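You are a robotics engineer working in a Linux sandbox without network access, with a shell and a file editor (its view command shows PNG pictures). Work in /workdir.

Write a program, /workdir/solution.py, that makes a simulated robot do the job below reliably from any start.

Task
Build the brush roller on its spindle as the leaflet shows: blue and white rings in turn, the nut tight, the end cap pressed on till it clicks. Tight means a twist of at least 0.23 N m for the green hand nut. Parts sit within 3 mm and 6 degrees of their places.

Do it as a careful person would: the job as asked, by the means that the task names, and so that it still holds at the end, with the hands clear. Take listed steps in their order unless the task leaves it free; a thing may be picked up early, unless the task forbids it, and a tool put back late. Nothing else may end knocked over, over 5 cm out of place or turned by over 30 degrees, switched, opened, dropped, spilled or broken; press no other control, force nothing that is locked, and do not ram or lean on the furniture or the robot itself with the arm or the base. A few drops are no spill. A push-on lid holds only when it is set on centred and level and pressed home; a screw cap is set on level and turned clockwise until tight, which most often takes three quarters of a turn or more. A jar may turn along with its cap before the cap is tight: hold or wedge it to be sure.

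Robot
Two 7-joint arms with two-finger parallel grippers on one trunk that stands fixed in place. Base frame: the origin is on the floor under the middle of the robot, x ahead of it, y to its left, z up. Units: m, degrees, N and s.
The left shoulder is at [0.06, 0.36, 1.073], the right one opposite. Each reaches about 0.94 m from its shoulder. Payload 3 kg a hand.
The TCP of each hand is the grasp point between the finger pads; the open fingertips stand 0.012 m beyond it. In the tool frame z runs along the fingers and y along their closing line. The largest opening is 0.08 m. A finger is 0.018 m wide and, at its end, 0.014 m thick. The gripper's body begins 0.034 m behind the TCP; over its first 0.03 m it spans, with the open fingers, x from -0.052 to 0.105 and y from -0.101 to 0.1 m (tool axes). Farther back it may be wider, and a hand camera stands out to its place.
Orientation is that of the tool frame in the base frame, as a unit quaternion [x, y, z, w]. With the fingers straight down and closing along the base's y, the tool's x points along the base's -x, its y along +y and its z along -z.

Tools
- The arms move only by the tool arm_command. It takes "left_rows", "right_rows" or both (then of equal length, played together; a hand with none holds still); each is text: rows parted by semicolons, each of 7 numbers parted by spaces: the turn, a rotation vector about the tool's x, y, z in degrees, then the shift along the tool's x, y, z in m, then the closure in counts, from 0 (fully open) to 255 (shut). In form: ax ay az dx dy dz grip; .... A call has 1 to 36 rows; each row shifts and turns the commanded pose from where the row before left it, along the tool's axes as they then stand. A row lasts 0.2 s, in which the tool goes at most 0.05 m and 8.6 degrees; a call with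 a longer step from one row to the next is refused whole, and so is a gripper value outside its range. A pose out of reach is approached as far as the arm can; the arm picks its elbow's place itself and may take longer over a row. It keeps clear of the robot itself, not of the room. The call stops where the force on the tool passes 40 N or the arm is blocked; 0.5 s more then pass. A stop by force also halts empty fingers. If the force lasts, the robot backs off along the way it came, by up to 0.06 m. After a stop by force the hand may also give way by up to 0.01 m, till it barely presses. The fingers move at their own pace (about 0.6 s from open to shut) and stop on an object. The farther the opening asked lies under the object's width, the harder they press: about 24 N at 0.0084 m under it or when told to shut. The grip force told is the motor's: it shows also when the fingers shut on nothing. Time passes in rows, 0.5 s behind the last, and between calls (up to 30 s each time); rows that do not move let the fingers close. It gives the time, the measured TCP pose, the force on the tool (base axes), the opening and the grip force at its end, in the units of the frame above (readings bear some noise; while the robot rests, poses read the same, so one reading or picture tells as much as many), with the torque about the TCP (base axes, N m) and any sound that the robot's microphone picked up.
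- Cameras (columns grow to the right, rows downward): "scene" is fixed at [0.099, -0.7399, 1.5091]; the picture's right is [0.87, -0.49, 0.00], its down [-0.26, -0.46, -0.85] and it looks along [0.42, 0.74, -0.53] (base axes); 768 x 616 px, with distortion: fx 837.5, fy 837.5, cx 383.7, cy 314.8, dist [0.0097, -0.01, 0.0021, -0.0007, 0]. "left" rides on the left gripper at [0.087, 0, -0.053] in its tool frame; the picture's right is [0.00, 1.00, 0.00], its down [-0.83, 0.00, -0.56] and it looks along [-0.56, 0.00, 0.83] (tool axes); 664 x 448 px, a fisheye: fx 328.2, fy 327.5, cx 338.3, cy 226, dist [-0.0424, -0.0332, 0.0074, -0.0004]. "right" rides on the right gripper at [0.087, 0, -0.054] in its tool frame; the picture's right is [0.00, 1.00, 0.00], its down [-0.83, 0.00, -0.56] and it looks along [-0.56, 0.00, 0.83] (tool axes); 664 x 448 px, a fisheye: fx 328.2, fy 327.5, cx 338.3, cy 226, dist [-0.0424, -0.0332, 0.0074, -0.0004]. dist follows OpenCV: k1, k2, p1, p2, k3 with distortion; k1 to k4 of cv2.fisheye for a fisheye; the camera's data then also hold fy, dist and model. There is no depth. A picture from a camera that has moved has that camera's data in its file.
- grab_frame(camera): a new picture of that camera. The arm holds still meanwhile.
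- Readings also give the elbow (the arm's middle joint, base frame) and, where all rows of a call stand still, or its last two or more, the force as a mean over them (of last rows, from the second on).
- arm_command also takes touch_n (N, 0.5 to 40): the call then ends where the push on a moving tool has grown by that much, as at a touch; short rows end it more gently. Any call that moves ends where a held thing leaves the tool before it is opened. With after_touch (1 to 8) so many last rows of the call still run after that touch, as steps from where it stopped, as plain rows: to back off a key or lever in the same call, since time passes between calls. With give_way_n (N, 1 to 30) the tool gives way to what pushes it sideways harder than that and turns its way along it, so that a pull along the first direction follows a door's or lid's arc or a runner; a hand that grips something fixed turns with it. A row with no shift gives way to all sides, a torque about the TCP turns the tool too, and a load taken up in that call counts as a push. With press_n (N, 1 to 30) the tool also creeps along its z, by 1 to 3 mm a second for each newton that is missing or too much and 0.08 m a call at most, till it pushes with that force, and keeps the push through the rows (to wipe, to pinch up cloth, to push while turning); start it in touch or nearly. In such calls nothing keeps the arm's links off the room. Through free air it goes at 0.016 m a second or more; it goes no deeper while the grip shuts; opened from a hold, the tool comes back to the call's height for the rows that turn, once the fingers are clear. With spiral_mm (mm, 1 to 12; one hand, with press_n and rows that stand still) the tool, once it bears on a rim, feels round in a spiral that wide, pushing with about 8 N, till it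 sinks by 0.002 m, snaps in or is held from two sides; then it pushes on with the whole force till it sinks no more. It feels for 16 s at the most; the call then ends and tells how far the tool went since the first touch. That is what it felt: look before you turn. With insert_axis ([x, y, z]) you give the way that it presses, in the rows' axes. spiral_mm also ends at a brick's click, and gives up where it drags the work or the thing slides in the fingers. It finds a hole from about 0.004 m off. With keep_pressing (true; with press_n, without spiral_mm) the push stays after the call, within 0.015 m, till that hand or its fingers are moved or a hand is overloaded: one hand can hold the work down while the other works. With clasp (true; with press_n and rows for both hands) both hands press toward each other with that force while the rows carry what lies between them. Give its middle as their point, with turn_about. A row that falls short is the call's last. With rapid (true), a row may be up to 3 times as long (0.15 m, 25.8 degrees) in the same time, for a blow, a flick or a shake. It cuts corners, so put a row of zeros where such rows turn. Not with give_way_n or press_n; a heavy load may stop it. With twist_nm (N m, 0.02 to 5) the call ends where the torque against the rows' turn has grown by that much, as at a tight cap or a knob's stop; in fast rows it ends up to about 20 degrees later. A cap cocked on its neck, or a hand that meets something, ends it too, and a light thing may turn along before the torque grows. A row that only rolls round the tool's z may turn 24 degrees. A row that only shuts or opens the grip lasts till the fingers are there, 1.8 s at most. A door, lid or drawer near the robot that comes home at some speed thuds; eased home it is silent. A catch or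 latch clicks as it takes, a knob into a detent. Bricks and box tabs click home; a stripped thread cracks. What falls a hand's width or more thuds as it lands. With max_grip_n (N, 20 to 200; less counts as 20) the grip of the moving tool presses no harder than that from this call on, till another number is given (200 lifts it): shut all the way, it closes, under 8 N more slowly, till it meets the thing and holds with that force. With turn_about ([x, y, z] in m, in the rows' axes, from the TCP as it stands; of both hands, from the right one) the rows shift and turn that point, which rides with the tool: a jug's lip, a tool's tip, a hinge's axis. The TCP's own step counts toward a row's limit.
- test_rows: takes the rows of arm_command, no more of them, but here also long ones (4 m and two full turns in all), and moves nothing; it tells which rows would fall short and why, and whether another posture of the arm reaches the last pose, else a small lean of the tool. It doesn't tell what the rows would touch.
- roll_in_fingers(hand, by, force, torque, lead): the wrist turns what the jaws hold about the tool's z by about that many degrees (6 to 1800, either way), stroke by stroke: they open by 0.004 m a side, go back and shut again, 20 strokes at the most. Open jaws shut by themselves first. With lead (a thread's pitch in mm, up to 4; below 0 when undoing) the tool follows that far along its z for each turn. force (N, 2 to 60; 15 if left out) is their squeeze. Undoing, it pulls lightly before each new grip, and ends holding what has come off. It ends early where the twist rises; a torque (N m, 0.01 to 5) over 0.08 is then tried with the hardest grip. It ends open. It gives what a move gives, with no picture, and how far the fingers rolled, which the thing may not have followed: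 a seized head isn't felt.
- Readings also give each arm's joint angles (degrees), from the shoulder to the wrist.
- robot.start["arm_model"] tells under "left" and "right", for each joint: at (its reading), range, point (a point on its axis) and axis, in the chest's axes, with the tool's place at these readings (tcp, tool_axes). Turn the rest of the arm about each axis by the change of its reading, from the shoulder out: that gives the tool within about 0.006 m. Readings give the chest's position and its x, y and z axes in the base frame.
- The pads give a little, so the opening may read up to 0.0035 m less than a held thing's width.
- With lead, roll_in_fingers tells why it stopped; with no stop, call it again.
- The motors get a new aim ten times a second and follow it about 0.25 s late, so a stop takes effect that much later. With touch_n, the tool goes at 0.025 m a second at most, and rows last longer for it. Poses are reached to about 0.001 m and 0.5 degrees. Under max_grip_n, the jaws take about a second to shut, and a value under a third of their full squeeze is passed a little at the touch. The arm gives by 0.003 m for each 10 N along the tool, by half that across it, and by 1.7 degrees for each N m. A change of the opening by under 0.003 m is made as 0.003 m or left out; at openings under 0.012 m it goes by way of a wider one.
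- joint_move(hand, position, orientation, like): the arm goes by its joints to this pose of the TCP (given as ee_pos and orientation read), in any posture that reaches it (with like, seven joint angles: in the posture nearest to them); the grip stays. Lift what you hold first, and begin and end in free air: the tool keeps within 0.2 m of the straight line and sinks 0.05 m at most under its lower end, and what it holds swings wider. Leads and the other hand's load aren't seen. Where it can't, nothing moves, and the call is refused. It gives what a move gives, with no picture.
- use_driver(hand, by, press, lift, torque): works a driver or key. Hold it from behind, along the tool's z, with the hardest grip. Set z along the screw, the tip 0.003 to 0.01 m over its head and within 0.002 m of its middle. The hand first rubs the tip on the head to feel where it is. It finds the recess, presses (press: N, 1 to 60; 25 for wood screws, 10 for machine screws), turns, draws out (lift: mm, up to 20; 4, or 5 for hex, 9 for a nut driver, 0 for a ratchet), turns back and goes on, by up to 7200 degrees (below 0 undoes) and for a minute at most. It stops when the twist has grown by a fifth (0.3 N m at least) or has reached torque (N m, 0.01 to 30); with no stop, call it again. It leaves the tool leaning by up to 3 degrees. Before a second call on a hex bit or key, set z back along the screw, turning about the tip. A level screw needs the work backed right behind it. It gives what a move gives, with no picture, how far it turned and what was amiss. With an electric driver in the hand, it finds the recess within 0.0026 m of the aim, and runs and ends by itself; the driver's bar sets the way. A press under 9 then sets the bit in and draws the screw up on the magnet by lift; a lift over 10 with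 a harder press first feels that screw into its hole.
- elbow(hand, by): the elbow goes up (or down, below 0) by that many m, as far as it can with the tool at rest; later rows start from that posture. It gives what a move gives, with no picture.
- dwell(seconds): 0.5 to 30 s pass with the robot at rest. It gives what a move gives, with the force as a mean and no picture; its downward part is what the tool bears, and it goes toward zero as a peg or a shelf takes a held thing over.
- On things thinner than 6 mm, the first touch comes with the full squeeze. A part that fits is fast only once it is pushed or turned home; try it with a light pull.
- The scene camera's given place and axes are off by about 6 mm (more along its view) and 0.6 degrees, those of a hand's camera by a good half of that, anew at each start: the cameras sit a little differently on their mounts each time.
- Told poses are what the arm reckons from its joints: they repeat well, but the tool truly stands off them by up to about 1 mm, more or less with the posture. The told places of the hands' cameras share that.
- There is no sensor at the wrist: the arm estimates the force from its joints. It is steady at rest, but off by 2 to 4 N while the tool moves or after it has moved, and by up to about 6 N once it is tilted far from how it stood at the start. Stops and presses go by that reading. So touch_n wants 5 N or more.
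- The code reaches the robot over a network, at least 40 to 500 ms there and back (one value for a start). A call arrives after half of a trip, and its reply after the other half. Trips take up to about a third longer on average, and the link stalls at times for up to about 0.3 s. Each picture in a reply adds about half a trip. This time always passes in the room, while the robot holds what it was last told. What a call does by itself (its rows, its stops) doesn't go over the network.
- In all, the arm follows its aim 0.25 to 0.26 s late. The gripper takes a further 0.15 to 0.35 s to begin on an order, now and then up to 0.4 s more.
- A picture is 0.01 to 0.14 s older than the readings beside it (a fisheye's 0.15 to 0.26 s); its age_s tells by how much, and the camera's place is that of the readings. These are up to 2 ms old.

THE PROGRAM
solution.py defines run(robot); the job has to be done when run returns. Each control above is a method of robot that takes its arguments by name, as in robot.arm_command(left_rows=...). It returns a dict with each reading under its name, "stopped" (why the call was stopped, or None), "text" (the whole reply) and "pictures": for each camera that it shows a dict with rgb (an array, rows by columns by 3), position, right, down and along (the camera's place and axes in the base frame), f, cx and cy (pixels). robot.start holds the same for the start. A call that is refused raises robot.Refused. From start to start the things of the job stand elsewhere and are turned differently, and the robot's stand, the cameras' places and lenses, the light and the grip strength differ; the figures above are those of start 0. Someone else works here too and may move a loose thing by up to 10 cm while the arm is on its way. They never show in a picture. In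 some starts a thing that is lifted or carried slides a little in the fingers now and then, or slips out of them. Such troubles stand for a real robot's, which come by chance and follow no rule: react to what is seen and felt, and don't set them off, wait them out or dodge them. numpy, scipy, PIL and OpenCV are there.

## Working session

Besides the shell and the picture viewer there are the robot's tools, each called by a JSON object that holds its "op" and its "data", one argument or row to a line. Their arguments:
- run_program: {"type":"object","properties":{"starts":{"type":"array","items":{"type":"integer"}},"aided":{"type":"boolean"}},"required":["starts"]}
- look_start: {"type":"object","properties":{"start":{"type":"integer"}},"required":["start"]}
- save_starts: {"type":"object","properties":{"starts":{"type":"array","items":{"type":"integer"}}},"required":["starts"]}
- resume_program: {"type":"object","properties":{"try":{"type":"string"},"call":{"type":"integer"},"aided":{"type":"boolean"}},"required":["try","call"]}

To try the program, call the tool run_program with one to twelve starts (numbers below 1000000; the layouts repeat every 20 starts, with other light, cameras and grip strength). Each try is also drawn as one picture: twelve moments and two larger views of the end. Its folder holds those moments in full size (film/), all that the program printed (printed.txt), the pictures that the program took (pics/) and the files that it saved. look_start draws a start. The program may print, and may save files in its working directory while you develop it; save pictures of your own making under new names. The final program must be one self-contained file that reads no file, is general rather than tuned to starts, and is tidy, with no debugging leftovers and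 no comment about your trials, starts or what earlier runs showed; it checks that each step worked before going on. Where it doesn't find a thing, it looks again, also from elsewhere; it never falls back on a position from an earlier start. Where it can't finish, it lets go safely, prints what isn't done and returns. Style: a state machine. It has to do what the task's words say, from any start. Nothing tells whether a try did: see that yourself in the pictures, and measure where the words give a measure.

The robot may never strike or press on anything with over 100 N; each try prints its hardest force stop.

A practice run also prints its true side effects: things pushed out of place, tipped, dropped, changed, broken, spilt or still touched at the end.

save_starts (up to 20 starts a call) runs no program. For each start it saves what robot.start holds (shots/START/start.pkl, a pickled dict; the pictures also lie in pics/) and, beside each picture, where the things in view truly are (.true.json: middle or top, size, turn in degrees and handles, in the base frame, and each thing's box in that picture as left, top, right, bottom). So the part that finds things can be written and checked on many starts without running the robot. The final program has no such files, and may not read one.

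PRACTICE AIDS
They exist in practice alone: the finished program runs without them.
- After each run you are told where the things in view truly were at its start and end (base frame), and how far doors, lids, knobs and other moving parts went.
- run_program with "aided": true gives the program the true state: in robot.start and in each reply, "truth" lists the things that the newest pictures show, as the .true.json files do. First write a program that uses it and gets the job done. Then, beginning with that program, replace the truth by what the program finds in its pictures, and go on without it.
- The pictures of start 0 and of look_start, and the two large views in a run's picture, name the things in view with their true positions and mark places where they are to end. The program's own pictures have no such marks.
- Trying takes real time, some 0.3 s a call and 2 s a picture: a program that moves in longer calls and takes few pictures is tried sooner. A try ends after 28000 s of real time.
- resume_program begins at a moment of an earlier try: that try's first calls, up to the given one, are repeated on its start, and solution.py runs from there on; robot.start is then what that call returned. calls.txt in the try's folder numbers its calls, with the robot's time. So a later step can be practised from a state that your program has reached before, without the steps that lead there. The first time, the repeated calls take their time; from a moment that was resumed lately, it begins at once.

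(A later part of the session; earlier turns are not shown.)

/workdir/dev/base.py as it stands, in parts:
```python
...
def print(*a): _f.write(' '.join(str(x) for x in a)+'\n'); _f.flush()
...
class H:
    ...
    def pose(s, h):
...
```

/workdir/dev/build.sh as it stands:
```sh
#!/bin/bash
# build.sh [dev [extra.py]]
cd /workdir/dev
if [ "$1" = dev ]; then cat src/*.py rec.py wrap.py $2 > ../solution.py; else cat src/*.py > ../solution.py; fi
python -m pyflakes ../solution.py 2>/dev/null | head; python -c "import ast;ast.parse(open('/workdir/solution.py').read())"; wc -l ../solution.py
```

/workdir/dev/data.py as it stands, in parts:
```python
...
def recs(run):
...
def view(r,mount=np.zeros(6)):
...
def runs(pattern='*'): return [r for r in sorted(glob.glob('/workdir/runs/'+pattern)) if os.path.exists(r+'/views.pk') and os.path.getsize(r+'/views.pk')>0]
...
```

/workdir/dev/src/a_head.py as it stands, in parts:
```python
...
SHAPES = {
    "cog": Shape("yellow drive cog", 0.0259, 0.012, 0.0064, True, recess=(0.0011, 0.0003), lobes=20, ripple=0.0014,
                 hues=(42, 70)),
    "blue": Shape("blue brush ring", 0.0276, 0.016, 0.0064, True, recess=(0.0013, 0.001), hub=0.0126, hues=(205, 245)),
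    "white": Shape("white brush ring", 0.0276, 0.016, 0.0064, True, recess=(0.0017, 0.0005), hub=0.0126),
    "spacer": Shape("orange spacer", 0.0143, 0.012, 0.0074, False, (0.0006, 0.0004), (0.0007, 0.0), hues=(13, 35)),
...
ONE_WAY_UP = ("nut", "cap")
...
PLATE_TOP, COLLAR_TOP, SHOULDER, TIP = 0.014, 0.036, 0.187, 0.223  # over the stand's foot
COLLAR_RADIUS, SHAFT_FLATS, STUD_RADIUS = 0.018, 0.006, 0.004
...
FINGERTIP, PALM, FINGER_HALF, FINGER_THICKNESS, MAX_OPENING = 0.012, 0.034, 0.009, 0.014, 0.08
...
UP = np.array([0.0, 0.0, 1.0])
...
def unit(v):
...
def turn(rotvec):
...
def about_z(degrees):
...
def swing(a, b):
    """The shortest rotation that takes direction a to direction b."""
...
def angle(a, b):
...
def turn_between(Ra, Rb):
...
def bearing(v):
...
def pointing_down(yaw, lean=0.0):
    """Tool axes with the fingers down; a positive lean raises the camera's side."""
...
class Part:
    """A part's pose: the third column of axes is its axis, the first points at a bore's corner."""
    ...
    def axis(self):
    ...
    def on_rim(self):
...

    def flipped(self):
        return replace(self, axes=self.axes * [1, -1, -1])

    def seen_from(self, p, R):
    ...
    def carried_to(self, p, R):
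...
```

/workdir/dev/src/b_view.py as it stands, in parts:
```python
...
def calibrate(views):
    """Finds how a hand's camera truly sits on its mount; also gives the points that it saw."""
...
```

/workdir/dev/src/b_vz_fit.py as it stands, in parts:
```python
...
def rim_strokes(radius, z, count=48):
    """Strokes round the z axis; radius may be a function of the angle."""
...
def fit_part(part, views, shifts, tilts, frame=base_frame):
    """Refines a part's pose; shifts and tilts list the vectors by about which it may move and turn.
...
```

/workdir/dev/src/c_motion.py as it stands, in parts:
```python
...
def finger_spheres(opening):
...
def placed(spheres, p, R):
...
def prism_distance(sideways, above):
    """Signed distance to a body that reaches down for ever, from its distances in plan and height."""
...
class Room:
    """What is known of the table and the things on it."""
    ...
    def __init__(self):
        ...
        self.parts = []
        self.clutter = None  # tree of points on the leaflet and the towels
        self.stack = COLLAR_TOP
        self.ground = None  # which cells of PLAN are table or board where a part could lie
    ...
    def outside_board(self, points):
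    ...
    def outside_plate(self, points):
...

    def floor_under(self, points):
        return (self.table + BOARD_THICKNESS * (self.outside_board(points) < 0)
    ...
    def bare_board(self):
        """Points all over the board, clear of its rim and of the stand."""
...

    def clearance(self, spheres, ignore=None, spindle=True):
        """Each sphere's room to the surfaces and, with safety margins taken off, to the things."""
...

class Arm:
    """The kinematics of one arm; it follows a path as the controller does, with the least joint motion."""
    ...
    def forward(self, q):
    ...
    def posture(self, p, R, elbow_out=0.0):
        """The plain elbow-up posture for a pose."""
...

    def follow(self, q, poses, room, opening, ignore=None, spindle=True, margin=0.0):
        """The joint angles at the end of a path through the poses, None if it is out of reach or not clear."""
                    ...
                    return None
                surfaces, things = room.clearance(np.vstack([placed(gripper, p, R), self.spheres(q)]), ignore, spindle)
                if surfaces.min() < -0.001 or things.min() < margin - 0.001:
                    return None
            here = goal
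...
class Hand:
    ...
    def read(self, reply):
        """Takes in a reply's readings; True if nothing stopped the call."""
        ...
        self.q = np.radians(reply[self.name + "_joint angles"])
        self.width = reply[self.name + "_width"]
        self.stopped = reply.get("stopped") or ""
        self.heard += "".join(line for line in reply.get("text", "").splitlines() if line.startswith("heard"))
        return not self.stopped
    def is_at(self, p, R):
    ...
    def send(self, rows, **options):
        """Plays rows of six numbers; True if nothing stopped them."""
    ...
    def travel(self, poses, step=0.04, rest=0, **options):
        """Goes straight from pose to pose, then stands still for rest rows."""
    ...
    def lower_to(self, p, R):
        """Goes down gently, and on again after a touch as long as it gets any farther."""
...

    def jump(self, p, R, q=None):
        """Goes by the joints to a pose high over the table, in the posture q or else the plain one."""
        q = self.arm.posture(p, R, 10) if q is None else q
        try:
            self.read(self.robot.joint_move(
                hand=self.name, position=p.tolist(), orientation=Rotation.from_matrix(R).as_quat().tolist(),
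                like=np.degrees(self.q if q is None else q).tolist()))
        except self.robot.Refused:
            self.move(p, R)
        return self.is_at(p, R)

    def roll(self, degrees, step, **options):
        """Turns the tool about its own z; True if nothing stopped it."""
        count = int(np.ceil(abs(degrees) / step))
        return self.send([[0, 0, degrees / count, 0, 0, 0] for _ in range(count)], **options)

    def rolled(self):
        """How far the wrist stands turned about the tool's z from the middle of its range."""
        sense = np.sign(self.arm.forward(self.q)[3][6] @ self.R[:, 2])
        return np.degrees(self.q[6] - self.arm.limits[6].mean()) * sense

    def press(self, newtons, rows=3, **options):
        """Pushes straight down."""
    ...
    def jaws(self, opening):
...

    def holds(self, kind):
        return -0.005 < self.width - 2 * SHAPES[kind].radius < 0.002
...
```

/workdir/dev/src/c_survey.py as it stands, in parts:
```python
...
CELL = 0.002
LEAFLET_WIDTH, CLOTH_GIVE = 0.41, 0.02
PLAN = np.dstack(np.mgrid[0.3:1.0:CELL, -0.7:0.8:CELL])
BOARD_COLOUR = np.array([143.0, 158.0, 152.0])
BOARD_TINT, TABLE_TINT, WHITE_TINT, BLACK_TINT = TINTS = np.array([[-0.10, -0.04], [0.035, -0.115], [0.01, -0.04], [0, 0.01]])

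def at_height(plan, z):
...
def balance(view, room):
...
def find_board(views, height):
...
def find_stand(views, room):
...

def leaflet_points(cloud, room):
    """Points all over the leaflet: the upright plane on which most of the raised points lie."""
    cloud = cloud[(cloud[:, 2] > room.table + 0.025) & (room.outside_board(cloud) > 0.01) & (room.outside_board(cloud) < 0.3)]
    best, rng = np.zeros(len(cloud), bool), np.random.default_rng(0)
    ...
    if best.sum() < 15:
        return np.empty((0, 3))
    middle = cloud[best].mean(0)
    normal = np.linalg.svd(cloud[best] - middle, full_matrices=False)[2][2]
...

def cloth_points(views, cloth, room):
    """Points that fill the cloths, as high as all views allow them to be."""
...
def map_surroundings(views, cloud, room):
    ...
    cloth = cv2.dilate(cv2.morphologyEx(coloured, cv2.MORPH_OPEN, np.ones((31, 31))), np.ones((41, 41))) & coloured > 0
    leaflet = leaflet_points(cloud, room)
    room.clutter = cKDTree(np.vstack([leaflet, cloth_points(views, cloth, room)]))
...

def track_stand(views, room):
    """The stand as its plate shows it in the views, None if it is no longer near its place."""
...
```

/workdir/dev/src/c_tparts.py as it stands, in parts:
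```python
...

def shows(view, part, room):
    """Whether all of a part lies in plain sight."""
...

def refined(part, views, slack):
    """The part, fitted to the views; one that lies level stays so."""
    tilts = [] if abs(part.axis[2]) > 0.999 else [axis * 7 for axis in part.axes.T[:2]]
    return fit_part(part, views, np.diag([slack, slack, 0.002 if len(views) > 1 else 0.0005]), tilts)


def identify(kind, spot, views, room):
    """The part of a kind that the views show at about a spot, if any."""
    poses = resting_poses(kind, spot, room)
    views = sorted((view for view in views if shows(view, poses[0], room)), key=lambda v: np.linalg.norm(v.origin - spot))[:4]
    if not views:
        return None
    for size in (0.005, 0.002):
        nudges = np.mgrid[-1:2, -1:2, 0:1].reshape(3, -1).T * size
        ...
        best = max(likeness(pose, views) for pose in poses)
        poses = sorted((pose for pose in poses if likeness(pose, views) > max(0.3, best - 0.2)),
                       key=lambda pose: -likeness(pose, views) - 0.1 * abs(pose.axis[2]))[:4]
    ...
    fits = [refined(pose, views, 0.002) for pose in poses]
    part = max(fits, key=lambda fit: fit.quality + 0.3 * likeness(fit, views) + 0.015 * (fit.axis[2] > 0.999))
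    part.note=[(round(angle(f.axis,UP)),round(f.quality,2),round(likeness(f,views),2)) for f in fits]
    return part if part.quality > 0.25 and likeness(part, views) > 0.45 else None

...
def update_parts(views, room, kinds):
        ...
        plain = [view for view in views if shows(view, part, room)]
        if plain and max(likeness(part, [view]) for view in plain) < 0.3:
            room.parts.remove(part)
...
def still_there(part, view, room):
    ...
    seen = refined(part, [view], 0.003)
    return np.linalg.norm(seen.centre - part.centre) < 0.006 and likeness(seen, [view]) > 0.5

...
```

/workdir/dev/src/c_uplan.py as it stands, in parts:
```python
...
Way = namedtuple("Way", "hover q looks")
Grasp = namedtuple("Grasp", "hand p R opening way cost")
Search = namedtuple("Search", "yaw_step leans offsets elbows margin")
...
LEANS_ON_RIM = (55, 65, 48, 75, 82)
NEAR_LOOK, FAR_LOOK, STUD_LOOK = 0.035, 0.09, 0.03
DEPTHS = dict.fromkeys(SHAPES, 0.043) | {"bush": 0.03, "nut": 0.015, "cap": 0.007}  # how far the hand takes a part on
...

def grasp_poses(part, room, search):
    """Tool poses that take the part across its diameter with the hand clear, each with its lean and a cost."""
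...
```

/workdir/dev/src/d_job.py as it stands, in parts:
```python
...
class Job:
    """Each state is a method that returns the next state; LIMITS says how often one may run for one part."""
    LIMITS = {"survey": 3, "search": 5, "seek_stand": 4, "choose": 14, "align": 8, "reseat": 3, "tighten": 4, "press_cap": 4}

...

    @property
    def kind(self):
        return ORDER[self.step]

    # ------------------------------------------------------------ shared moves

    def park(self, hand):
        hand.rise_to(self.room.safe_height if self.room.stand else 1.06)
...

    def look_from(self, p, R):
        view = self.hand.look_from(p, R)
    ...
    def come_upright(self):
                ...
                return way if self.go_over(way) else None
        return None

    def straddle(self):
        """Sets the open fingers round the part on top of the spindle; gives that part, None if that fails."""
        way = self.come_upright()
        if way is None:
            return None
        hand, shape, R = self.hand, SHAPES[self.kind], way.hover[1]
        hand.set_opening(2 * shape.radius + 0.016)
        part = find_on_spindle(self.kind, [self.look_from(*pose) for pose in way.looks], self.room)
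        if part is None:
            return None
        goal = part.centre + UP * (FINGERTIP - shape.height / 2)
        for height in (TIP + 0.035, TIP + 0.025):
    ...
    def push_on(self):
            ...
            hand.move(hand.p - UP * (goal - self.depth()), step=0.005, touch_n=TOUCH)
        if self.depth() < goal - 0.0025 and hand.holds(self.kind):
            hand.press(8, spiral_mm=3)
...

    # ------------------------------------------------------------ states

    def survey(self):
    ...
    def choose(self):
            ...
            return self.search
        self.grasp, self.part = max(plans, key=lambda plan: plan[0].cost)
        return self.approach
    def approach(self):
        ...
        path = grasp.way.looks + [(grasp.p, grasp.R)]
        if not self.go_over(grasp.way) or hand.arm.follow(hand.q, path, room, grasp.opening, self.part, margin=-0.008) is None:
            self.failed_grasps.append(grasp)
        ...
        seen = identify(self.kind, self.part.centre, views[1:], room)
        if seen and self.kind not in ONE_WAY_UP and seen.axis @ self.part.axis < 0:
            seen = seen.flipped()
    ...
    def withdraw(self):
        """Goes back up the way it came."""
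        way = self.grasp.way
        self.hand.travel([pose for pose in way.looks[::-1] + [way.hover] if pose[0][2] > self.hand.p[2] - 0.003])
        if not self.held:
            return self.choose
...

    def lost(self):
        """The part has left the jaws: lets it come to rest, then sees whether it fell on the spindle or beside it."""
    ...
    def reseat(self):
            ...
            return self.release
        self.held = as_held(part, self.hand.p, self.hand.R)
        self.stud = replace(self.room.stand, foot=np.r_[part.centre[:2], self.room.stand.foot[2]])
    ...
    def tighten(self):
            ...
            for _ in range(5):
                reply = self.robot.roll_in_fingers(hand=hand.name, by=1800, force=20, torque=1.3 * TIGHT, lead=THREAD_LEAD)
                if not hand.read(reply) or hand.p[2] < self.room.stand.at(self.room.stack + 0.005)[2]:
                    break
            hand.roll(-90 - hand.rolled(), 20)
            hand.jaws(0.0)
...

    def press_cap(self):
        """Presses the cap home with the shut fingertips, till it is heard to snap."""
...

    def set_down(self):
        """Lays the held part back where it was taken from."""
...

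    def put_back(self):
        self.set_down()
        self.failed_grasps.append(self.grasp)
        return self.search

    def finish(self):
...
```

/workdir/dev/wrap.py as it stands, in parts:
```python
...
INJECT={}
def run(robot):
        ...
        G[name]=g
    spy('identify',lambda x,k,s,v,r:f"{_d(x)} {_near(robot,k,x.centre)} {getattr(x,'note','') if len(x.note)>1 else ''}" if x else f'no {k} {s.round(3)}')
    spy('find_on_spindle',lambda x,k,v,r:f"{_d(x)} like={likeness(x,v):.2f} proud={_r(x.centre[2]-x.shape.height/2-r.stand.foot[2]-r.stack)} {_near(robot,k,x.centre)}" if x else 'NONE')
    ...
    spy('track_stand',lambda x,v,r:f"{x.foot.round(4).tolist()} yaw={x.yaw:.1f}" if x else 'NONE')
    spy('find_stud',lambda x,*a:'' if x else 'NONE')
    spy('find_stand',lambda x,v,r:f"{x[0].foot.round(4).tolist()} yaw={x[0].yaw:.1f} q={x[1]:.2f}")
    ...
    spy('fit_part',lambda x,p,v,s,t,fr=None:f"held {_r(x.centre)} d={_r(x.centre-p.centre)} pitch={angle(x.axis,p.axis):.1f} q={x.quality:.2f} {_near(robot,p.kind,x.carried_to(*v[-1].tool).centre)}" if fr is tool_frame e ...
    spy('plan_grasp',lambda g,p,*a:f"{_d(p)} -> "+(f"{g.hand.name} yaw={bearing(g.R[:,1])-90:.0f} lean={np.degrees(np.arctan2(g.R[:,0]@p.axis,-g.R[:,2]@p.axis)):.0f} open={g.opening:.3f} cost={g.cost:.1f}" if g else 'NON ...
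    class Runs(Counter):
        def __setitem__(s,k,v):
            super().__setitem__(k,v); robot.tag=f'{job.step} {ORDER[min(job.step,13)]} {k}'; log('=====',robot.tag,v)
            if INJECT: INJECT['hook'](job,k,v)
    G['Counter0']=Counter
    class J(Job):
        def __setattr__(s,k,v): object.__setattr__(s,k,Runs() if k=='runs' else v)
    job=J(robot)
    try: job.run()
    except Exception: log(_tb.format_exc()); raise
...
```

```bash
cd /workdir/dev && cat t_plan.py && python - <<'E'
import re
def edit(p,pairs):
    s=open(p).read()
    for a,b in pairs:
        if isinstance(a,tuple):
            i=s.index(a[0]); j=s.index(a[1],i) if a[1] else len(s); s=s[:i]+b+s[j:]
        else:
            assert s.count(a)>=1,(p,a); s=s.replace(a,b)
    open(p,'w').write(s)
open('ed.py','w').write('''def edit(p,pairs):
    p='/workdir/dev/'+p; s=open(p).read()
    for a,b in pairs:
        if isinstance(a,tuple):
            i=s.index(a[0]); j=s.index(a[1],i) if a[1] else len(s); s=s[:i]+b+s[j:]
        else:
            assert s.count(a)>=1,(p,a); s=s.replace(a,b)
    open(p,'w').write(s)
''')
edit('src/a_head.py',[
(("    @property\n    def on_rim(self):","    @property\n    def half_rise"),'''    @property
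    def tilt(self):
        """By how much it is turned from standing the right way up."""
        tilt = angle(self.axis, UP)
        return tilt if self.kind in ONE_WAY_UP else min(tilt, 180 - tilt)

'''),
(("    @property\n    def half_rise","    def flipped"),'''    def half_extent(self, direction):
        along = abs(self.axis @ direction)
        return self.shape.height / 2 * along + self.shape.radius * np.sqrt(max(0, 1 - along ** 2))

'''),
])
edit('src/c_motion.py',[
("        self.clutter = None  # tree of points on the leaflet and the towels\n","        self.leaflet = None  # the box that its face bounds: middle, axes and half sizes\n        self.cloths = None  # a tree of points that fill them\n"),
("    def floor_under(",'''    def outside_leaflet(self, points):
        if self.leaflet is None:
            return np.ones(points.shape[:-1])
        middle, axes, half = self.leaflet
        d = np.abs((points - middle) @ axes) - half
        return prism_distance(prism_distance(d[..., 0], d[..., 1]), d[..., 2])

    def floor_under('''),
(("    def clearance(self","class Arm:"),'''    def clearance(self, spheres, ignore=None, spindle=True, daring=0.0):
        """Each sphere's room to the surfaces and, with safety margins taken off, to the things.

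        daring is the share of the margins that the fingertips give up; the rest of the arm gives up half as much.
        """
        points, radius = spheres[:, :3], spheres[:, 3]
        z, foot = points[:, 2], self.stand.foot
        surfaces = np.minimum(z - self.table, prism_distance(self.outside_board(points) - 0.002, z - self.board.foot[2]))
        surfaces = np.minimum(surfaces, prism_distance(self.outside_plate(points) - 0.003, z - foot[2] - PLATE_TOP))
        things = [(self.outside_leaflet(points), 0.012), (self.cloths.query(points, distance_upper_bound=0.15)[0], 0.012)]
        if spindle:
            off_axis = np.linalg.norm(points[:, :2] - foot[:2], axis=1)
            things += [(prism_distance(off_axis - SHAFT_FLATS, z - foot[2] - TIP), 0.014),
                       (prism_distance(off_axis - 0.028, z - foot[2] - self.stack), 0.006)]
        for part in self.parts:
            if part is not ignore:
                sideways = np.linalg.norm(points[:, :2] - part.centre[:2], axis=1) - part.shape.radius
                things.append((prism_distance(sideways, z - part.centre[2] - part.half_extent(UP)), 0.003))
        care = 1 - daring * np.where(radius > 0, 0.5, 1.0)
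        return surfaces - radius, np.min([distance - margin * care for distance, margin in things], axis=0) - radius

    def hand_clearance(self, p, R, opening, ignore=None, daring=0.0):
        spheres = placed(np.vstack([self.BODY, finger_spheres(opening)]), p, R)
        surfaces, things = self.clearance(spheres, ignore, daring=daring)
        return surfaces.min(), things.min()


'''),
("ignore=None, spindle=True, margin=0.0):","ignore=None, spindle=True, daring=0.0):"),
("""                surfaces, things = room.clearance(np.vstack([placed(gripper, p, R), self.spheres(q)]), ignore, spindle)
                if surfaces.min() < -0.001 or things.min() < margin - 0.001:
""","""                spheres = np.vstack([placed(gripper, p, R), self.spheres(q)])
                if np.min(room.clearance(spheres, ignore, spindle, daring)) < -0.001:
"""),
("""        self.width = reply[self.name + "_width"]
""","""        self.width = reply[self.name + "_width"]
        self.twist = reply[self.name + "_moment"][2]
"""),
(("    def jump(self","    def rolled("),'''    def jump(self, p, R, q=None):
        """Goes by the joints to a pose high over the table, in the posture q or else the plain one."""
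        q = self.arm.posture(p, R, 10) if q is None else q
        q = self.q if q is None else q
        for _ in range(2):
            try:
                self.read(self.robot.joint_move(hand=self.name, position=p.tolist(), like=np.degrees(q).tolist(),
                                                orientation=Rotation.from_matrix(R).as_quat().tolist()))
                break
            except self.robot.Refused:
                shares = np.linspace(0, 1, 9)[1:]
                self.travel([(self.p + (p - self.p) * t, self.arm.forward(self.q + (q - self.q) * t)[1]) for t in shares]
                            + [(p, R)])
        return self.is_at(p, R)

    def roll(self, degrees, rest=0):
        """Turns the tool about its own z; gives the twist about the upright that it then bears."""
        count = int(abs(degrees) // 20) + 1
        self.send([[0, 0, degrees / count, 0, 0, 0]] * count + [np.zeros(6)] * rest)
        return self.twist

'''),
(("    def holds(self","    def look_from"),'''    def holds(self):
        return self.closure == 255 and self.width > 0.004

    def spans(self, kind):
        """Whether the jaws hold a part of a kind across its diameter."""
        return self.holds() and -0.005 < self.width - 2 * SHAPES[kind].radius < 0.002

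'''),
])
edit('src/c_survey.py',[
(("def leaflet_points(","    cloud = cloud[(cloud"),'''def find_leaflet(cloud, room):
    """A box behind the leaflet's face, which is the steep plane on which most of the raised points lie."""
'''),
(("        return np.empty((0, 3))\n    middle","def cloth_points"),'''        return None
    middle = cloud[best].mean(0)
    normal = np.linalg.svd(cloud[best] - middle, full_matrices=False)[2][2]
    normal = normal * np.sign(normal[2])
    sideways = unit(np.cross(UP, normal))
    axes = np.array([sideways, np.cross(normal, sideways), normal]).T
    span = np.sort((cloud[best] - middle) @ sideways)
    span = max((span[(span >= end) & (span < end + LEAFLET_WIDTH)] for end in span), key=len)
    half = np.array([LEAFLET_WIDTH - (span[-1] - span[0]) / 2, LEAFLET_HEIGHT, 0.15])
    return middle + axes @ [(span[0] + span[-1]) / 2, (room.table - middle[2]) / axes[2, 1], -half[2]], axes, half


'''),
("LEAFLET_WIDTH, CLOTH_GIVE = 0.41, 0.02","LEAFLET_WIDTH, LEAFLET_HEIGHT, CLOTH_GIVE = 0.41, 0.35, 0.02"),
(("    leaflet = leaflet_points(","def track_stand"),'''    room.cloths = cKDTree(cloth_points(views, cloth, room))
    room.leaflet = find_leaflet(cloud, room)
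    room.ground &= ~cloth & (room.outside_leaflet(at_height(PLAN, room.table + 0.008)) > 0)


'''),
("BOARD_TINT, TABLE_TINT, WHITE_TINT, BLACK_TINT = TINTS = np.array([[-0.10, -0.04], [0.035, -0.115], [0.01, -0.04], [0, 0.01]])",
 "TINTS = np.array([[-0.10, -0.04], [0.035, -0.115], [0.01, -0.04], [0, 0.01]])  # board, table, white rings, black disc"),
("BOARD_TINT,","TINTS[0],"),
])
edit('src/c_tparts.py',[
(("def refined(","def identify("),'''def refined(part, views, slack):
    """The part, fitted to the views; one that lies level or on its rim stays so."""
    upright = abs(part.axis[2])
    tilts = [] if upright > 0.999 else [UP * 7] if upright < 0.001 else [axis * 7 for axis in part.axes.T[:2]]
    return fit_part(part, views, np.diag([slack, slack, 0.002 if len(views) > 1 else 0.0005]), tilts)


def evidence(part, views):
    """How well edges and colours together bear out a fitted part; over SEEN it counts as seen."""
    return part.quality + 0.3 * likeness(part, views)


'''),
("def shows(view","SEEN = 0.45\n\n\ndef shows(view"),
("max(0.3, best - 0.2)","max(0.22, best - 0.2)"),
("fit.quality + 0.3 * likeness(fit, views) + 0.015","evidence(fit, views) + 0.015"),
("part if part.quality > 0.25 and likeness(part, views) > 0.45 else None","part if evidence(part, views) > SEEN and likeness(part, views) > 0.25 else None"),
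("for view in plain) < 0.3:","for view in plain) < 0.2:"),
("< 0.006 and likeness(seen, [view]) > 0.5","< 0.006 and evidence(seen, [view]) > SEEN"),
])
edit('src/c_uplan.py',[
(("Grasp = namedtuple","NEAR_LOOK, FAR"),'''# put_lean: the lean at which the part is set down again, None if it goes on the spindle
Grasp = namedtuple("Grasp", "hand p R opening way cost put_lean", defaults=(0.0, None))
Search = namedtuple("Search", "yaw_step leans offsets elbows daring")
PLAIN = Search(10, (0, -8, 10, -15, 20, 30, 40), (0,), (0, 20, 38), 0.0)
WIDE = Search(6, range(-24, 53, 4), (0, -0.5, 0.5, -1, 1), (0, 20, 38), 0.0)
DARING = WIDE._replace(elbows=(0, 20, 38, 55, -30, -50, -65), daring=0.85)
LEANS = (-30, -24, -16, -8, 0, 10, 20, 30, 40, 46, 52)
'''),
(("def grasp_poses(",None),'''def threading_poses(part, room, search):
    """Tool poses that take an upright part across its diameter with the hand clear."""
    shape = part.shape
    for lean, yaw in product(search.leans, range(-180, 180, search.yaw_step)):
        R = swing(UP, part.axis) @ pointing_down(yaw, lean)
        tips = 0.004 * R[:, 2] @ part.axis - FINGER_HALF * abs(R[:, 0] @ part.axis)
        lowest = part.centre - R[:, 2] * (FINGERTIP - 0.004) - part.axis * (shape.height / 2 + tips)
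        for offset in search.offsets if angle(-R[:, 2], UP) < 55 else ():
            aside = offset * (MAX_OPENING / 2 - 0.004 - shape.radius)
            for play, rise in ((0.008, 0.0015), (0.004, 0.0015), (0.008, 0.003), (0.004, 0.0045)):
                p = lowest + part.axis * rise + R[:, 1] * aside
                opening = min(MAX_OPENING, 2 * (shape.radius + play + abs(aside)))
                surfaces, things = room.hand_clearance(p, R, opening, part, search.daring)
                if surfaces > 0.0005 and things > 0:
                    cost = (abs(lean) / (6 if lean < 0 else 10) + angle(-R[:, 2], UP) / 15 + 500 * (0.008 - play)
                            + 700 * (rise - 0.0015) + 200 * max(0, 0.012 - things) + 100 * abs(aside))
                    yield cost, p, R, opening, None
                    break
                if things < -0.007:
                    break


def clear_pose(part, R, room, search, sideways=0.0):
    """The place and opening with which tool axes R get round a part in any pose, and what speaks against them."""
    for play in (0.006, 0.003):
        p, opening = part.centre - R @ [sideways, 0, 0.006], min(MAX_OPENING, 2 * (part.half_extent(R[:, 1]) + play))
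        lift = max(0.0, 0.001 - room.hand_clearance(p, R, opening, part)[0])
        surfaces, things = room.hand_clearance(p + UP * lift, R, opening, part, search.daring)
        if lift < 0.005 and surfaces > 0.0005 and things > 0:
            return 300 * (lift + abs(sideways) - play) + 200 * max(0, 0.012 - things), p + UP * lift, opening
    return None


def turning_poses(part, room, search):
    """Tool poses from which a change of lean stands a part up, or lays one that is upside down on its rim."""
    goal = 90 if part.tilt > 135 else 0
    toppling = abs(goal - np.degrees(np.arctan2(part.shape.radius, part.shape.height / 2)))
    for yaw, lean in product(range(-180, 180, 10) if part.tilt > 175 else bearing(part.axis) + np.array([0, 180]), LEANS):
        R = pointing_down(yaw, lean)
        if found := clear_pose(part, R, room, search):
            for put_lean in LEANS:
                amiss = abs(replace(part, axes=pointing_down(yaw, put_lean) @ R.T @ part.axes).tilt - goal)
                if amiss < 0.55 * toppling:
                    yield found[0] + amiss / 4, found[1], R, found[2], put_lean


def shifting_poses(part, room, search):
    """Tool poses that get hold of a part in any way, to carry it out into the open."""
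    for yaw, lean, sideways in product(range(-180, 180, 10), LEANS, (0, -0.004, 0.004)):
        R = pointing_down(yaw, lean)
        if found := clear_pose(part, R, room, search, sideways):
            along = abs(R[:, 1] @ part.axis)
            yield found[0] + abs(lean) / 12 + 4 * along * np.sqrt(1 - along ** 2 + 1e-9), found[1], R, found[2], lean


def way_down(hand, part, room, p, R, opening, q, daring):
    """The way down to a grasp whose posture is q, None if there is no clear one."""
    near = p + (unit(part.axis + UP) if part.axis[2] > 0.7 else UP) * NEAR_LOOK
    looks = [(near + UP * (FAR_LOOK - NEAR_LOOK), R), (near, R)]
    q = hand.arm.follow(q, looks[::-1], room, opening, part, daring=daring)
    for pull_in in (0.0, 0.04, 0.08) if q is not None else ():
        hover = np.r_[(near + pull_in * inwards(hand, p))[:2], room.safe_height], R
        q_hover = hand.arm.follow(q, [hover], room, opening, part, daring=daring)
        if q_hover is not None:
            return Way(hover, q_hover, looks)
    return None


def free_spots(shape, hand, room):
    """Places on the board with room round them, the handiest first."""
    spots = room.bare_board()[::7]
    gaps = [-room.outside_board(spots), room.outside_plate(spots) - 0.02]
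    gaps += [np.linalg.norm(spots - part.centre, axis=1) - part.shape.radius for part in room.parts]
    handy = room.stand.foot + [-0.07, 0.19 * hand.arm.side, 0]
    merit = np.minimum(np.min(gaps, axis=0) - shape.radius, 0.04) - 0.1 * np.linalg.norm(spots - handy, axis=1)
    return spots[np.argsort(-merit)[:30:5]]


def plan_put_down(hand, held, opening, lean, room):
    """Where and how a hand sets what it holds on the board at a lean, None if it cannot."""
    for spot, yaw in product(free_spots(held.shape, hand, room), sorted(range(-180, 180, 20), key=abs)):
        R = pointing_down(yaw, lean)
        p = spot + UP * (held.half_extent(R[2]) + 0.0005) - R @ held.centre
        lift = max(0.0, 0.001 - room.hand_clearance(p, R, opening)[0])
        p = p + UP * lift
        if lift < 0.005 and room.hand_clearance(p, R, opening)[1] > 0 and (q := hand.arm.posture(p, R, 20)) is not None:
            if way := way_down(hand, held.carried_to(p, R), room, p, R, opening, q, 0.0):
                return Grasp(hand, p, R, opening, way)
    return None


def best_grasp(part, poses, search, hands, room, avoid):
    """The easiest of the poses that has a clear way down and on; avoid lists grasps that failed."""
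    options, out_of_reach, leads_on = [], set(), {}
    for number, (cost, p, R, opening, put_lean) in enumerate(poses(part, room, search)):
        for hand in hands:
            failures = sum(other.hand is hand and turn_between(other.R, R) < 25 for other in avoid)
            across = max(0, -hand.arm.side * (part.centre[1] - room.stand.foot[1]))
            total = cost + 4 * failures + 15 * across + twist(hand, p, R) / 90
            options += [(total + abs(elbow) / 15, number, hand, p, R, opening, put_lean, elbow) for elbow in search.elbows]
    for cost, number, hand, p, R, opening, put_lean, elbow in sorted(options, key=lambda option: option[0]):
        held = part.seen_from(p, R)
        sort = hand, put_lean, round(held.axis[0], 2) if put_lean is None else None
        if (number, hand) in out_of_reach or leads_on.get(sort) is False:
            continue
        q = hand.arm.posture(p, R, elbow)
        if q is None:
            out_of_reach.add((number, hand))
        elif room.clearance(hand.arm.spheres(q), daring=search.daring)[1].min() > 0:
            if sort not in leads_on:
                leads_on[sort] = bool(can_thread(hand, squared(held), room) if put_lean is None
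                                      else plan_put_down(hand, held, opening, put_lean, room))
            if leads_on[sort] and (way := way_down(hand, part, room, p, R, opening, q, search.daring)):
                return Grasp(hand, p, R, opening, way, cost, put_lean)
    return None


def plan_grasp(part, hands, room, avoid=()):
    """A grasp for threading the part or, failing that, for turning it up or for shifting it."""
    tries = [(threading_poses, search) for search in (PLAIN, WIDE, DARING)] if part.tilt < 50 else [(turning_poses, WIDE)]
    for poses, search in tries + [(shifting_poses, WIDE), (shifting_poses, DARING)]:
        if grasp := best_grasp(part, poses, search, hands, room, avoid):
            return grasp
    return None


def squared(held):
    """A part in the tool frame, once the jaws have centred it and set it square."""
    return replace(held, centre=held.centre * [1, 0, 1], axes=swing(held.axis, unit(held.axis * [1, 0, 1])) @ held.axes)
'''),
])
edit('src/d_job.py',[
("hand.holds(self.kind)","hand.holds()"),
("self.part, margin=-0.008)","self.part, daring=1.2)"),
("""        self.grasp, self.part = max(plans, key=lambda plan: plan[0].cost)""","""        self.grasp, self.part = max(plans, key=lambda plan: plan[0].cost)"""),
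("""        return self.align if self.hand.holds() else self.lost

    def take""","""        if not self.hand.holds():
            return self.lost
        return self.align if self.grasp.put_lean is None else self.shift

    def take"""),
("""        if hand.closure == 255 and hand.holds():
            self.room.parts.remove(self.part)
            self.held = as_held(self.part, hand.p, hand.R)
""","""        if hand.spans(self.kind) or hand.holds() and grasp.put_lean is not None:
            self.room.parts.remove(self.part)
            self.held = self.part.seen_from(hand.p, hand.R)
            self.held = squared(self.held) if grasp.put_lean is None else self.held
"""),
("        if not part or not self.hand.holds():\n","        if not part or not self.hand.spans(self.kind):\n"),
("as_held(part, self.hand.p, self.hand.R)","squared(part.seen_from(self.hand.p, self.hand.R))"),
("    def lost(self):",'''    def shift(self):
        """Sets the part down in the open, turned as planned, from where it can be taken better."""
        grasp = self.grasp
        self.set_down(plan_put_down(self.hand, self.held, grasp.opening, grasp.put_lean, self.room) or grasp)
        return self.choose

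    def lost(self):'''),
(("            hand.roll(-90 - hand.rolled(), 20)","    def press_cap"),'''            self.fastened = self.wrench() > TIGHT
        return self.release

'''),
("torque=1.3 * TIGHT","torque=TIGHT + 0.07"),
("""    # ------------------------------------------------------------ states
""",'''    def wrench(self):
        """Turns the seated nut on in small steps till it is well over tight or the grip gives; gives the twist reached."""
        hand, twists, best = self.hand, [0.0, 0.0], 0.0
        hand.roll(-100 - hand.rolled())
        idle = np.mean([hand.roll(3, rest=3) for _ in range(4)])
        hand.jaws(0.0)
        while best < 1.75 * TIGHT and len(twists) < 50 and hand.holds():
            twists.append(hand.roll(3, rest=3) - idle)
            best = max(best, np.mean(twists[-3:]))
        return best

    def set_down(self, put):
        """Lays the held part down with the hand at the pose of put, and notes where it lies."""
        hand = self.hand
        if self.go_over(put.way) and hand.travel(put.way.looks):
            hand.lower_to(put.p, put.R)
        if hand.holds():
            lying = self.held.carried_to(hand.p, hand.R)
            self.room.parts.append(min(resting_poses(self.kind, lying.centre, self.room), key=lambda pose: angle(pose.axis, lying.axis)))
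        hand.jaws(put.opening + 0.004)
        self.held = None
        self.go_back(put.way)

    def go_back(self, way):
        self.hand.travel([pose for pose in way.looks[::-1] + [way.hover] if pose[0][2] > self.hand.p[2] - 0.003])

    # ------------------------------------------------------------ states
'''),
("""        way = self.grasp.way
        self.hand.travel([pose for pose in way.looks[::-1] + [way.hover] if pose[0][2] > self.hand.p[2] - 0.003])
        if not self.held:""","""        self.go_back(self.grasp.way)
        if not self.held:"""),
(("    def set_down(self):","    def put_back"),""),
("self.set_down()","self.set_down(self.grasp)"),
("""        self.failed_grasps.append(self.grasp)
        return self.search
""","""        self.failed_grasps.append(self.grasp)
        return self.choose
"""),
('"choose": 14,','"choose": 24,'),
])
E
grep -n "half_rise\|on_rim\|as_held\|clutter" src/*.py *.py | cut -c1-120
```

```text
from data import *
def room_from_truth(T):
    r=Room(); st=[t for t in T if 'stand' in t['name']][0]
    r.stand=Stand(np.array([*st['centre'][:2],st['foot_top_z'][0]]),wrap(st['yaw']+90,60)); r.board=Stand(r.stand.foot.copy(),0.0)
    r.parts=[true_part(t,r.stand.foot) for t in parts_of(T)]
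    g=np.mgrid[0:0.3:0.01,-0.2:0.2:0.01].reshape(2,-1)
    r.clutter=cKDTree(r.stand.foot+np.c_[0.192+g[0]*0.5,g[1],g[0]*0.86])
    return r
class Rb: pass
def setup(i):
    rb=Rb(); rb.start=start(i); return [Hand(rb,'left'),Hand(rb,'right')],room_from_truth(things(i))
def describe(g,p):
    lean=np.degrees(np.arctan2(g.R[:,0]@p.axis,-g.R[:,2]@p.axis)); el=np.degrees(np.arcsin(g.hand.arm.forward(g.way.q)[3][3,2]))
    return f"{p.kind}{'T' if p.axis[2]<0.99 else ''}:{g.hand.name[0]},y{bearing(g.R[:,1])-90:.0f},l{lean:.0f},e{el:.0f},c{g.cost:.0f}"
if __name__=='__main__':
  for i in (map(int,sys.argv[1:]) if sys.argv[1:] else range(20)):
    hands,r=setup(i); out=[]; t=time.time()
    for k in ORDER:
        gs=[(plan_grasp(p,hands,r),p) for p in r.parts if p.kind==k]
        ok=[x for x in gs if x[0]]
        g,p=max(ok,key=lambda x:x[0].cost) if ok else gs[0]
        r.parts.remove(p); r.stack+=p.shape.height
        if g is None: out.append(f'{k}:NONE'); continue
        if g.cost>5: out.append(describe(g,p))
    v=[way_to_spindle(h,Part('nut',np.array([0,0,0.0045]),FINGERS_DOWN),r) is not None for h in hands]
    print(i,f'{time.time()-t:.0f}s',v,' '.join(out),flush=True)
e5.py:26:    g=np.mgrid[-0.01:0.27:0.008,-0.26:0.26:0.008].reshape(2,-1); r.clutter=cKDTree(r.stand.foot+np.c_[lf[0]+lf[
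e6.py:26:    g=np.mgrid[-0.01:0.27:0.008,-0.26:0.26:0.008].reshape(2,-1); r.clutter=cKDTree(r.stand.foot+np.c_[lf[0]+lf[
t12.py:22:    P=r.clutter.data
t15.py:16:    P=r.clutter.data
t17.py:5:for cl in (r.clutter,r2.clutter):
t17.py:6:  r.clutter=cl
t18.py:4:r2,V,M=survey('/workdir/runs/006_start20'); r.clutter=r2.clutter
t_hard.py:10:    g=np.mgrid[-0.01:0.27:0.005,-0.22:0.22:0.005].reshape(2,-1); r.clutter=cKDTree(r.stand.foot+np.c_[lf[0]
t_plan.py:7:    r.clutter=cKDTree(r.stand.foot+np.c_[0.192+g[0]*0.5,g[1],g[0]*0.86])
```

```bash
cd /workdir/dev && python - <<'E'
from ed import edit
edit('src/c_tparts.py',[
("def refined(",'''def settled(part, room):
    """The part once it has come to rest on a face or on its rim."""
    axis = UP * np.sign(part.axis[2]) if abs(part.axis[2]) > 0.5 else unit(part.axis * [1, 1, 0])
    part = replace(part, axes=swing(part.axis, axis) @ part.axes)
    part = replace(part, centre=np.r_[part.centre[:2], room.floor_under(part.centre) + part.half_extent(UP)])
    return part.flipped() if axis[2] < 0 and part.kind not in ONE_WAY_UP else part


def refined('''),
])
edit('src/d_job.py',[
(("            lying = self.held.carried_to","        hand.jaws(put.opening"),"            self.room.parts.append(settled(self.held.carried_to(hand.p, hand.R), self.room))\n"),
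("        if seen and self.kind not in ONE_WAY_UP and seen.axis @ self.part.axis < 0:","        if seen and seen.axis @ self.part.axis < 0:"),
])
edit('src/c_uplan.py',[
("yield found[0] + amiss / 4, found[1]","yield found[0] + amiss / 4 + lean / 40, found[1]"),
])
edit('t_plan.py',[
(("    g=np.mgrid","    return r"),"""    n=unit([-0.86,0,0.5]); s=unit(np.cross(UP,n)); ax=np.array([s,np.cross(n,s),n]).T
    r.leaflet=(r.stand.foot+[0.186,0,-0.01]-n*0.15,ax,np.array([0.22,0.35,0.15])); r.cloths=cKDTree(np.empty((0,3)))
"""),
("c{g.cost:.0f}\"","c{g.cost:.0f}{'' if g.put_lean is None else ',PUT%d'%g.put_lean}\""),
("if g.cost>5:","if g.cost>8 or g.put_lean is not None:"),
])
edit('wrap.py',[("open={g.opening:.3f} cost={g.cost:.1f}","open={g.opening:.3f} cost={g.cost:.1f} put={g.put_lean}"),
("{getattr(x,'note','') if len(x.note)>1 else ''}","{str(x.note).replace('np.float64','').replace('(','').replace(')','') if len(x.note)>1 else ''}"),
("    spy('find_stud'","    spy('plan_put_down',lambda g,*a:f'{g.p.round(3)}' if g else 'NONE')\n    spy('find_stud'")])
E
cat > t25.py <<'E'
from t23 import *
for run in runs('012*'):
    R=[r for r in recs(run) if 'survey' in r['tag']]
    V={h:[view(r) for r in R if r['hand']==h] for h in('left','right')}
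    M={h:calibrate(V[h]) for h in V}; views=V['left']+V['right']; r=Room()
    r.board,qb=find_board(views,0.745)
    for v in views: balance(v,r)
    r.stand,qs=find_stand(views,r)
    map_surroundings(views,np.vstack([M[h][1] for h in M]),r)
    m,ax,half=r.leaflet; f=m+ax[:,2]*half[2]
    print(run[-7:],'foot',(f-r.stand.foot).round(4),'n',ax[:,2].round(3),half.round(3),r.outside_leaflet(np.array([0.816,-0.167,0.748])),len(r.cloths.data))
    pickle.dump(r,open(run+'/room.pk','wb')) if 0 else pickle.dump(dict(leaflet=r.leaflet,cloths=r.cloths.data,ground=r.ground),open(run+'/room.pk','wb'))
E
python t25.py & python t_plan.py; wait
```

```text
0 9s [True, False] spacer:r,y-168,l24,e2,c9
1 4s [True, True] 
2 5s [True, False] 
3 4s [True, True] 
start43 foot [ 0.2127  0.0859 -0.01  ] n [-0.835  0.221  0.503] [0.207 0.35  0.15 ] 0.128914223850498 26139
start57 foot [ 0.2012 -0.0343 -0.01  ] n [-0.837  0.205  0.507] [0.206 0.35  0.15 ] 0.03293987500274047 21822
start66 foot [ 0.1903 -0.0633 -0.01  ] n [-0.864 -0.054  0.501] [0.21 0.35 0.15] 0.021394734180735037 23750
start69 foot [ 0.1946 -0.0699 -0.01  ] n [-0.864  0.053  0.5  ] [0.209 0.35  0.15 ] 0.01307611554058355 24346
start71 foot [ 0.2006  0.0585 -0.01  ] n [-0.862  0.067  0.503] [0.207 0.35  0.15 ] 0.056259609788090505 24210
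start79 foot [ 0.2022 -0.0311 -0.01  ] n [-0.864  0.01   0.503] [0.208 0.35  0.15 ] 0.0696356021842735 21412
4 4s [True, False] 
5 3s [True, True] 
6 8s [True, True] 
7 3s [True, True] cap:l,y50,l30,e-0,c8
8 3s [True, True] 
9 3s [True, True] cap:r,y-180,l30,e8,c11
10 5s [True, True] 
11 6s [True, True] cap:r,y-180,l30,e8,c11
12 3s [True, True] 
13 3s [True, True] 
14 3s [True, True] 
15 3s [True, True] 
16 4s [True, True] 
17 4s [True, True] cap:r,y-90,l30,e-2,c9
18 3s [True, True] 
19 5s [True, True] 
```

```bash
cd /workdir/dev && cat > t26.py <<'E'
from t_plan import *
rng=np.random.default_rng(int(sys.argv[1])); N=int(sys.argv[2]); stats=Counter()
def stack_at(i):
    s=COLLAR_TOP
    for k in ORDER[:i]: s=SHOULDER if k=='disc' else s+SHAPES[k].height
    return s
for n in range(N):
    i=int(rng.integers(20)); hands,r=setup(i); step=int(rng.choice([0,3,4,8,10,11,12,12,13,13,13,13])); k=ORDER[step]
    for kk in ORDER[:step+1]: gone=[p for p in r.parts if p.kind==kk][0]; r.parts.remove(gone)
    r.stack=stack_at(step); mode=rng.choice(['rim','rim','down','up']) 
    while True:
        axes=about_z(rng.uniform(0,360))@turn([0,{'rim':np.pi/2,'down':np.pi,'up':0}[mode],0])
        p=settled(Part(k,gone.centre+np.r_[rng.normal(0,0.045,2),0],axes),r)
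        if rng.random()<0.25 and gone.centre[0]>r.stand.foot[0]+0.05: p=settled(replace(p,centre=np.r_[r.stand.foot[0]+0.186+0.58*p.centre[2]-0.58*0.74-p.half_extent(unit([.86,0,-.5]))/.86,p.centre[1:]]),r)
        rim=p.centre+rim_strokes(p.shape.radius,0,12)[:,0]@p.axes.T
        if r.outside_leaflet(p.centre)>p.half_extent(unit([.86,0,-.5]))-0.001 and len(set(r.floor_under(rim)))==1 and all(np.linalg.norm((q.centre-p.centre)[:2])>q.shape.radius+p.shape.radius for q in r.parts) and np.linalg.norm((p.centre-r.stand.foot)[:2])>0.02+p.shape.radius: break
    out=[]; t=time.time(); p0=p
    for j in range(6):
        r.parts.append(p); g=plan_grasp(p,hands,r); r.parts.remove(p)
        if g is None: out.append('NONE'); break
        if g.put_lean is None: out.append('thread'); break
        held=p.seen_from(g.p,g.R); put=plan_put_down(g.hand,held,g.opening,g.put_lean,r)
        if put is None: out.append('NOPUT'); break
        lying=held.carried_to(put.p,put.R); out.append(f"{g.hand.name[0]}{np.degrees(np.arcsin(g.R[2,0])):.0f}>{g.put_lean}:{lying.tilt:.0f}")
        p=settled(lying,r)
    stats[out[-1],len(out)]+=1
    if out[-1]!='thread' or time.time()-t>8 or n<8: print(i,k,mode,((p0.centre-r.stand.foot)*1000).round(),f'leaf {r.outside_leaflet(p0.centre)*1000:.0f}',f'{time.time()-t:.0f}s',*out,flush=True)
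print(stats)
E
python t26.py 1 50 > /tmp/a & python t26.py 2 50 >/tmp/b; wait; cat /tmp/a /tmp/b
```

```text
9 nut up [ 54. -81.   7.] leaf 123 0s thread
19 spacer up [  47. -236.    6.] leaf 129 0s thread
16 nut up [  35. -255.    8.] leaf 144 0s thread
6 cog rim [  1. 296.  26.] leaf 193 0s l-30>52:8 thread
8 nut rim [111. -44.  18.] leaf 79 1s r20>20:90 r-30>52:8 thread
2 bush rim [ 11. 257.  12.] leaf 166 0s NOPUT
15 cap rim [ -53. -279.    8.] leaf 223 0s r52>-30:8 thread
11 cap up [ 176. -105.   -3.] leaf 13 2s thread
Counter({('thread', 1): 23, ('thread', 2): 17, ('thread', 3): 9, ('NOPUT', 1): 1})
16 spacer rim [161. -60.   4.] leaf 29 1s r40>40:90 r-30>52:8 thread
5 spacer down [ 117. -199.    6.] leaf 68 0s thread
4 nut up [  85. -197.    7.] leaf 96 0s thread
19 nut down [113. -55.   7.] leaf 72 0s r-30>52:98 r-24>52:14 thread
1 cap rim [179. -55.  -2.] leaf 10 1s NONE
9 spacer rim [ 136. -302.   14.] leaf 99 0s r-30>52:8 thread
6 cap rim [ 37. -85.   8.] leaf 138 1s r-8>-8:90 r-30>52:8 thread
7 disc rim [  -9. -133.   28.] leaf 187 0s r-30>52:8 thread
2 bush rim [ -2. 201.  12.] leaf 173 0s NOPUT
Counter({('thread', 2): 20, ('thread', 1): 14, ('thread', 3): 13, ('NONE', 1): 1, ('thread', 4): 1, ('NOPUT', 1): 1})
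```

```bash
cd /workdir/dev && python - <<'E'
from ed import edit
edit('src/c_uplan.py',[("round(held.axis[0], 2) if put_lean is None else None","round(held.axis[0], 2), round(held.centre[0], 3)")])
E
sed 's/i=int(rng.integers(20))/i=int(rng.choice([7,9,11,17,19,1,13]))/; s/rng.choice(\[0,3,4,8,10,11,12,12,13,13,13,13\])/13/; s/or n<8//; s/<0.25 and/<0.6 and/' t26.py > t27.py; python t27.py 1 45 > /tmp/a & python t27.py 2 45 >/tmp/b; wait; cat /tmp/a /tmp/b
```

```text
17 cap down [161.  -1.  -3.] leaf 25 2s NONE
7 cap down [72.  2.  8.] leaf 107 2s NONE
7 cap rim [68. 32.  8.] leaf 111 2s NONE
17 cap up [178. -15.  -3.] leaf 11 4s NONE
1 cap rim [178.  11.  -2.] leaf 11 2s NONE
1 cap rim [155.  15.  -2.] leaf 31 2s NONE
1 cap rim [124.  -4.   8.] leaf 63 3s NONE
17 cap rim [70. -7.  8.] leaf 109 1s NONE
17 cap down [ 76. -53.   8.] leaf 104 2s NONE
19 cap rim [178. -57.  -2.] leaf 11 2s NONE
17 cap rim [ 87. -51.   8.] leaf 95 2s NONE
7 cap rim [178. -12.  -2.] leaf 11 2s NONE
17 cap rim [88. -9.  8.] leaf 94 2s NONE
7 cap down [178.  24.  -3.] leaf 11 2s NONE
Counter({('thread', 3): 22, ('NONE', 1): 14, ('thread', 1): 8, ('thread', 2): 1})
17 cap rim [109.   3.   8.] leaf 76 2s NONE
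7 cap down [ 83. -13.   7.] leaf 98 2s NONE
17 cap rim [178. -84.  -2.] leaf 11 1s NONE
17 cap rim [178. -21.  -2.] leaf 11 2s NONE
7 cap rim [151. -32.  -2.] leaf 34 2s NONE
17 cap rim [40.  9. 22.] leaf 143 2s NONE
7 cap down [41. -5. 21.] leaf 141 2s NONE
Counter({('thread', 3): 21, ('NONE', 1): 7, ('thread', 1): 7, ('thread', 2): 5, ('thread', 4): 5})
```

```bash
cd /workdir/dev && cat > t28.py <<'E'
from t_plan import *
def diag(i,x,y,mode='rim'):
    hands,r=setup(i); r.parts=[]; r.stack=0.214
    p=settled(Part('cap',r.stand.foot+[x/1000,y/1000,0],about_z(30)@turn([0,np.pi/2 if mode=='rim' else 0,0])),r); r.parts=[p]
    C=Counter(); ex={}
    for cost,pp,R,op,pl in shifting_poses(p,r,DARING):
        C['poses']+=1
        for h in hands:
            for e in DARING.elbows:
                q=h.arm.posture(pp,R,e)
                if q is None: why='reach'; C[why]+=1; break
                c=r.clearance(h.arm.spheres(q),daring=.85)[1]
                if c.min()<=0: why='arm'; 
                elif not way_down(h,p,r,pp,R,op,q,.85): why='way'
                else: why='ok'
                C[why]+=1; ex.setdefault(why,set()).add((h.name[0],round(bearing(R[:,1])-90),pl))
    print(i,x,y,dict(C)); print('   ',{k:sorted(v)[:14] for k,v in ex.items() if k!='arm'})
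for a in [(7,72,2),(17,109,3),(1,124,-4),(1,155,15),(1,178,11),(17,178,-84),(17,40,9)]: diag(*a)
E
python t28.py
```

```text
7 72 2 {'poses': 1, 'arm': 7, 'reach': 1}
    {}
17 109 3 {'poses': 175, 'arm': 404, 'reach': 294}
    {}
1 124 -4 {'poses': 138, 'arm': 815, 'reach': 173}
    {}
1 155 15 {'poses': 8, 'arm': 52, 'reach': 9}
    {}
1 178 11 {'poses': 1, 'arm': 7, 'reach': 1}
    {}
17 178 -84 {'poses': 4, 'reach': 8}
    {}
17 40 9 {}
    {}
```

```bash
cd /workdir/dev && python - <<'E'
from ed import edit
edit('wrap.py',[("            if INJECT: INJECT['hook'](job,k,v)\n",""),
("    job=J(robot)\n","""    def hooked(name):
        f=getattr(Job,name)
        def g(s):
            r=INJECT['hook'](s,name,s.runs[name]); return r or f(s)
        g.__name__=name; setattr(J,name,g)
    for name in 'survey search choose approach take withdraw shift lost align thread release check tighten press_cap next_part'.split() if INJECT else (): hooked(name)
    job=J(robot)
""")])
edit('src/d_job.py',[
("""        self.set_down(plan_put_down(self.hand, self.held, grasp.opening, grasp.put_lean, self.room) or grasp)
""","""        leans = sorted(LEANS, key=lambda lean: abs(lean - grasp.put_lean))[:3]
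        puts = (plan_put_down(self.hand, self.held, grasp.opening, lean, self.room) for lean in leans)
        self.set_down(next(filter(None, puts), grasp))
""")])
E
cat > inj1.py <<'E'

def _hook(job,state,n,S={'todo':[2,1,12,13]}):
    if state=='choose' and 'on' not in S:
        if not S['todo']: return job.finish
        S['on']=1; job.step=S['todo'].pop(0); job.runs=Counter(); job.runs['search']+=1
        k=job.kind; p=min([p for p in job.room.parts if p.kind==k],key=lambda p:p.centre[0])
        S['p']=p
        if k in ONE_WAY_UP: p.axes=p.flipped().axes
        else:
            # lay it on its rim
            global ONE_WAY_UP_
            g=best_grasp(replace(p,kind=p.kind),lambda part,room,search:((f[0],f[1],R,f[2],-30) for R in [pointing_down(y,52) for y in range(-180,180,10)] if (f:=clear_pose(p,R,room,search))),WIDE,job.hands,Room_without(job.room,p),())
            if g: job.grasp,job.part=g,p; return job.approach
    if state=='choose' and job.kind not in ONE_WAY_UP:
        up=[p for p in job.room.parts if p.kind==job.kind and p.tilt>50]
        if up and (g:=plan_grasp(up[0],job.hands,job.room)): job.grasp,job.part=g,up[0]; return job.approach
        del S['on']; return job.choose
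    if state=='align':
        job.set_down(job.grasp); del S['on']; return job.choose
def Room_without(room,p):
    import copy; r=copy.copy(room); r.parts=[q for q in room.parts if q is not p]; return r
INJECT['hook']=_hook
E
sed -i '/global ONE_WAY_UP_/d' inj1.py; ./build.sh dev inj1.py
```

```text
1834 ../solution.py
```

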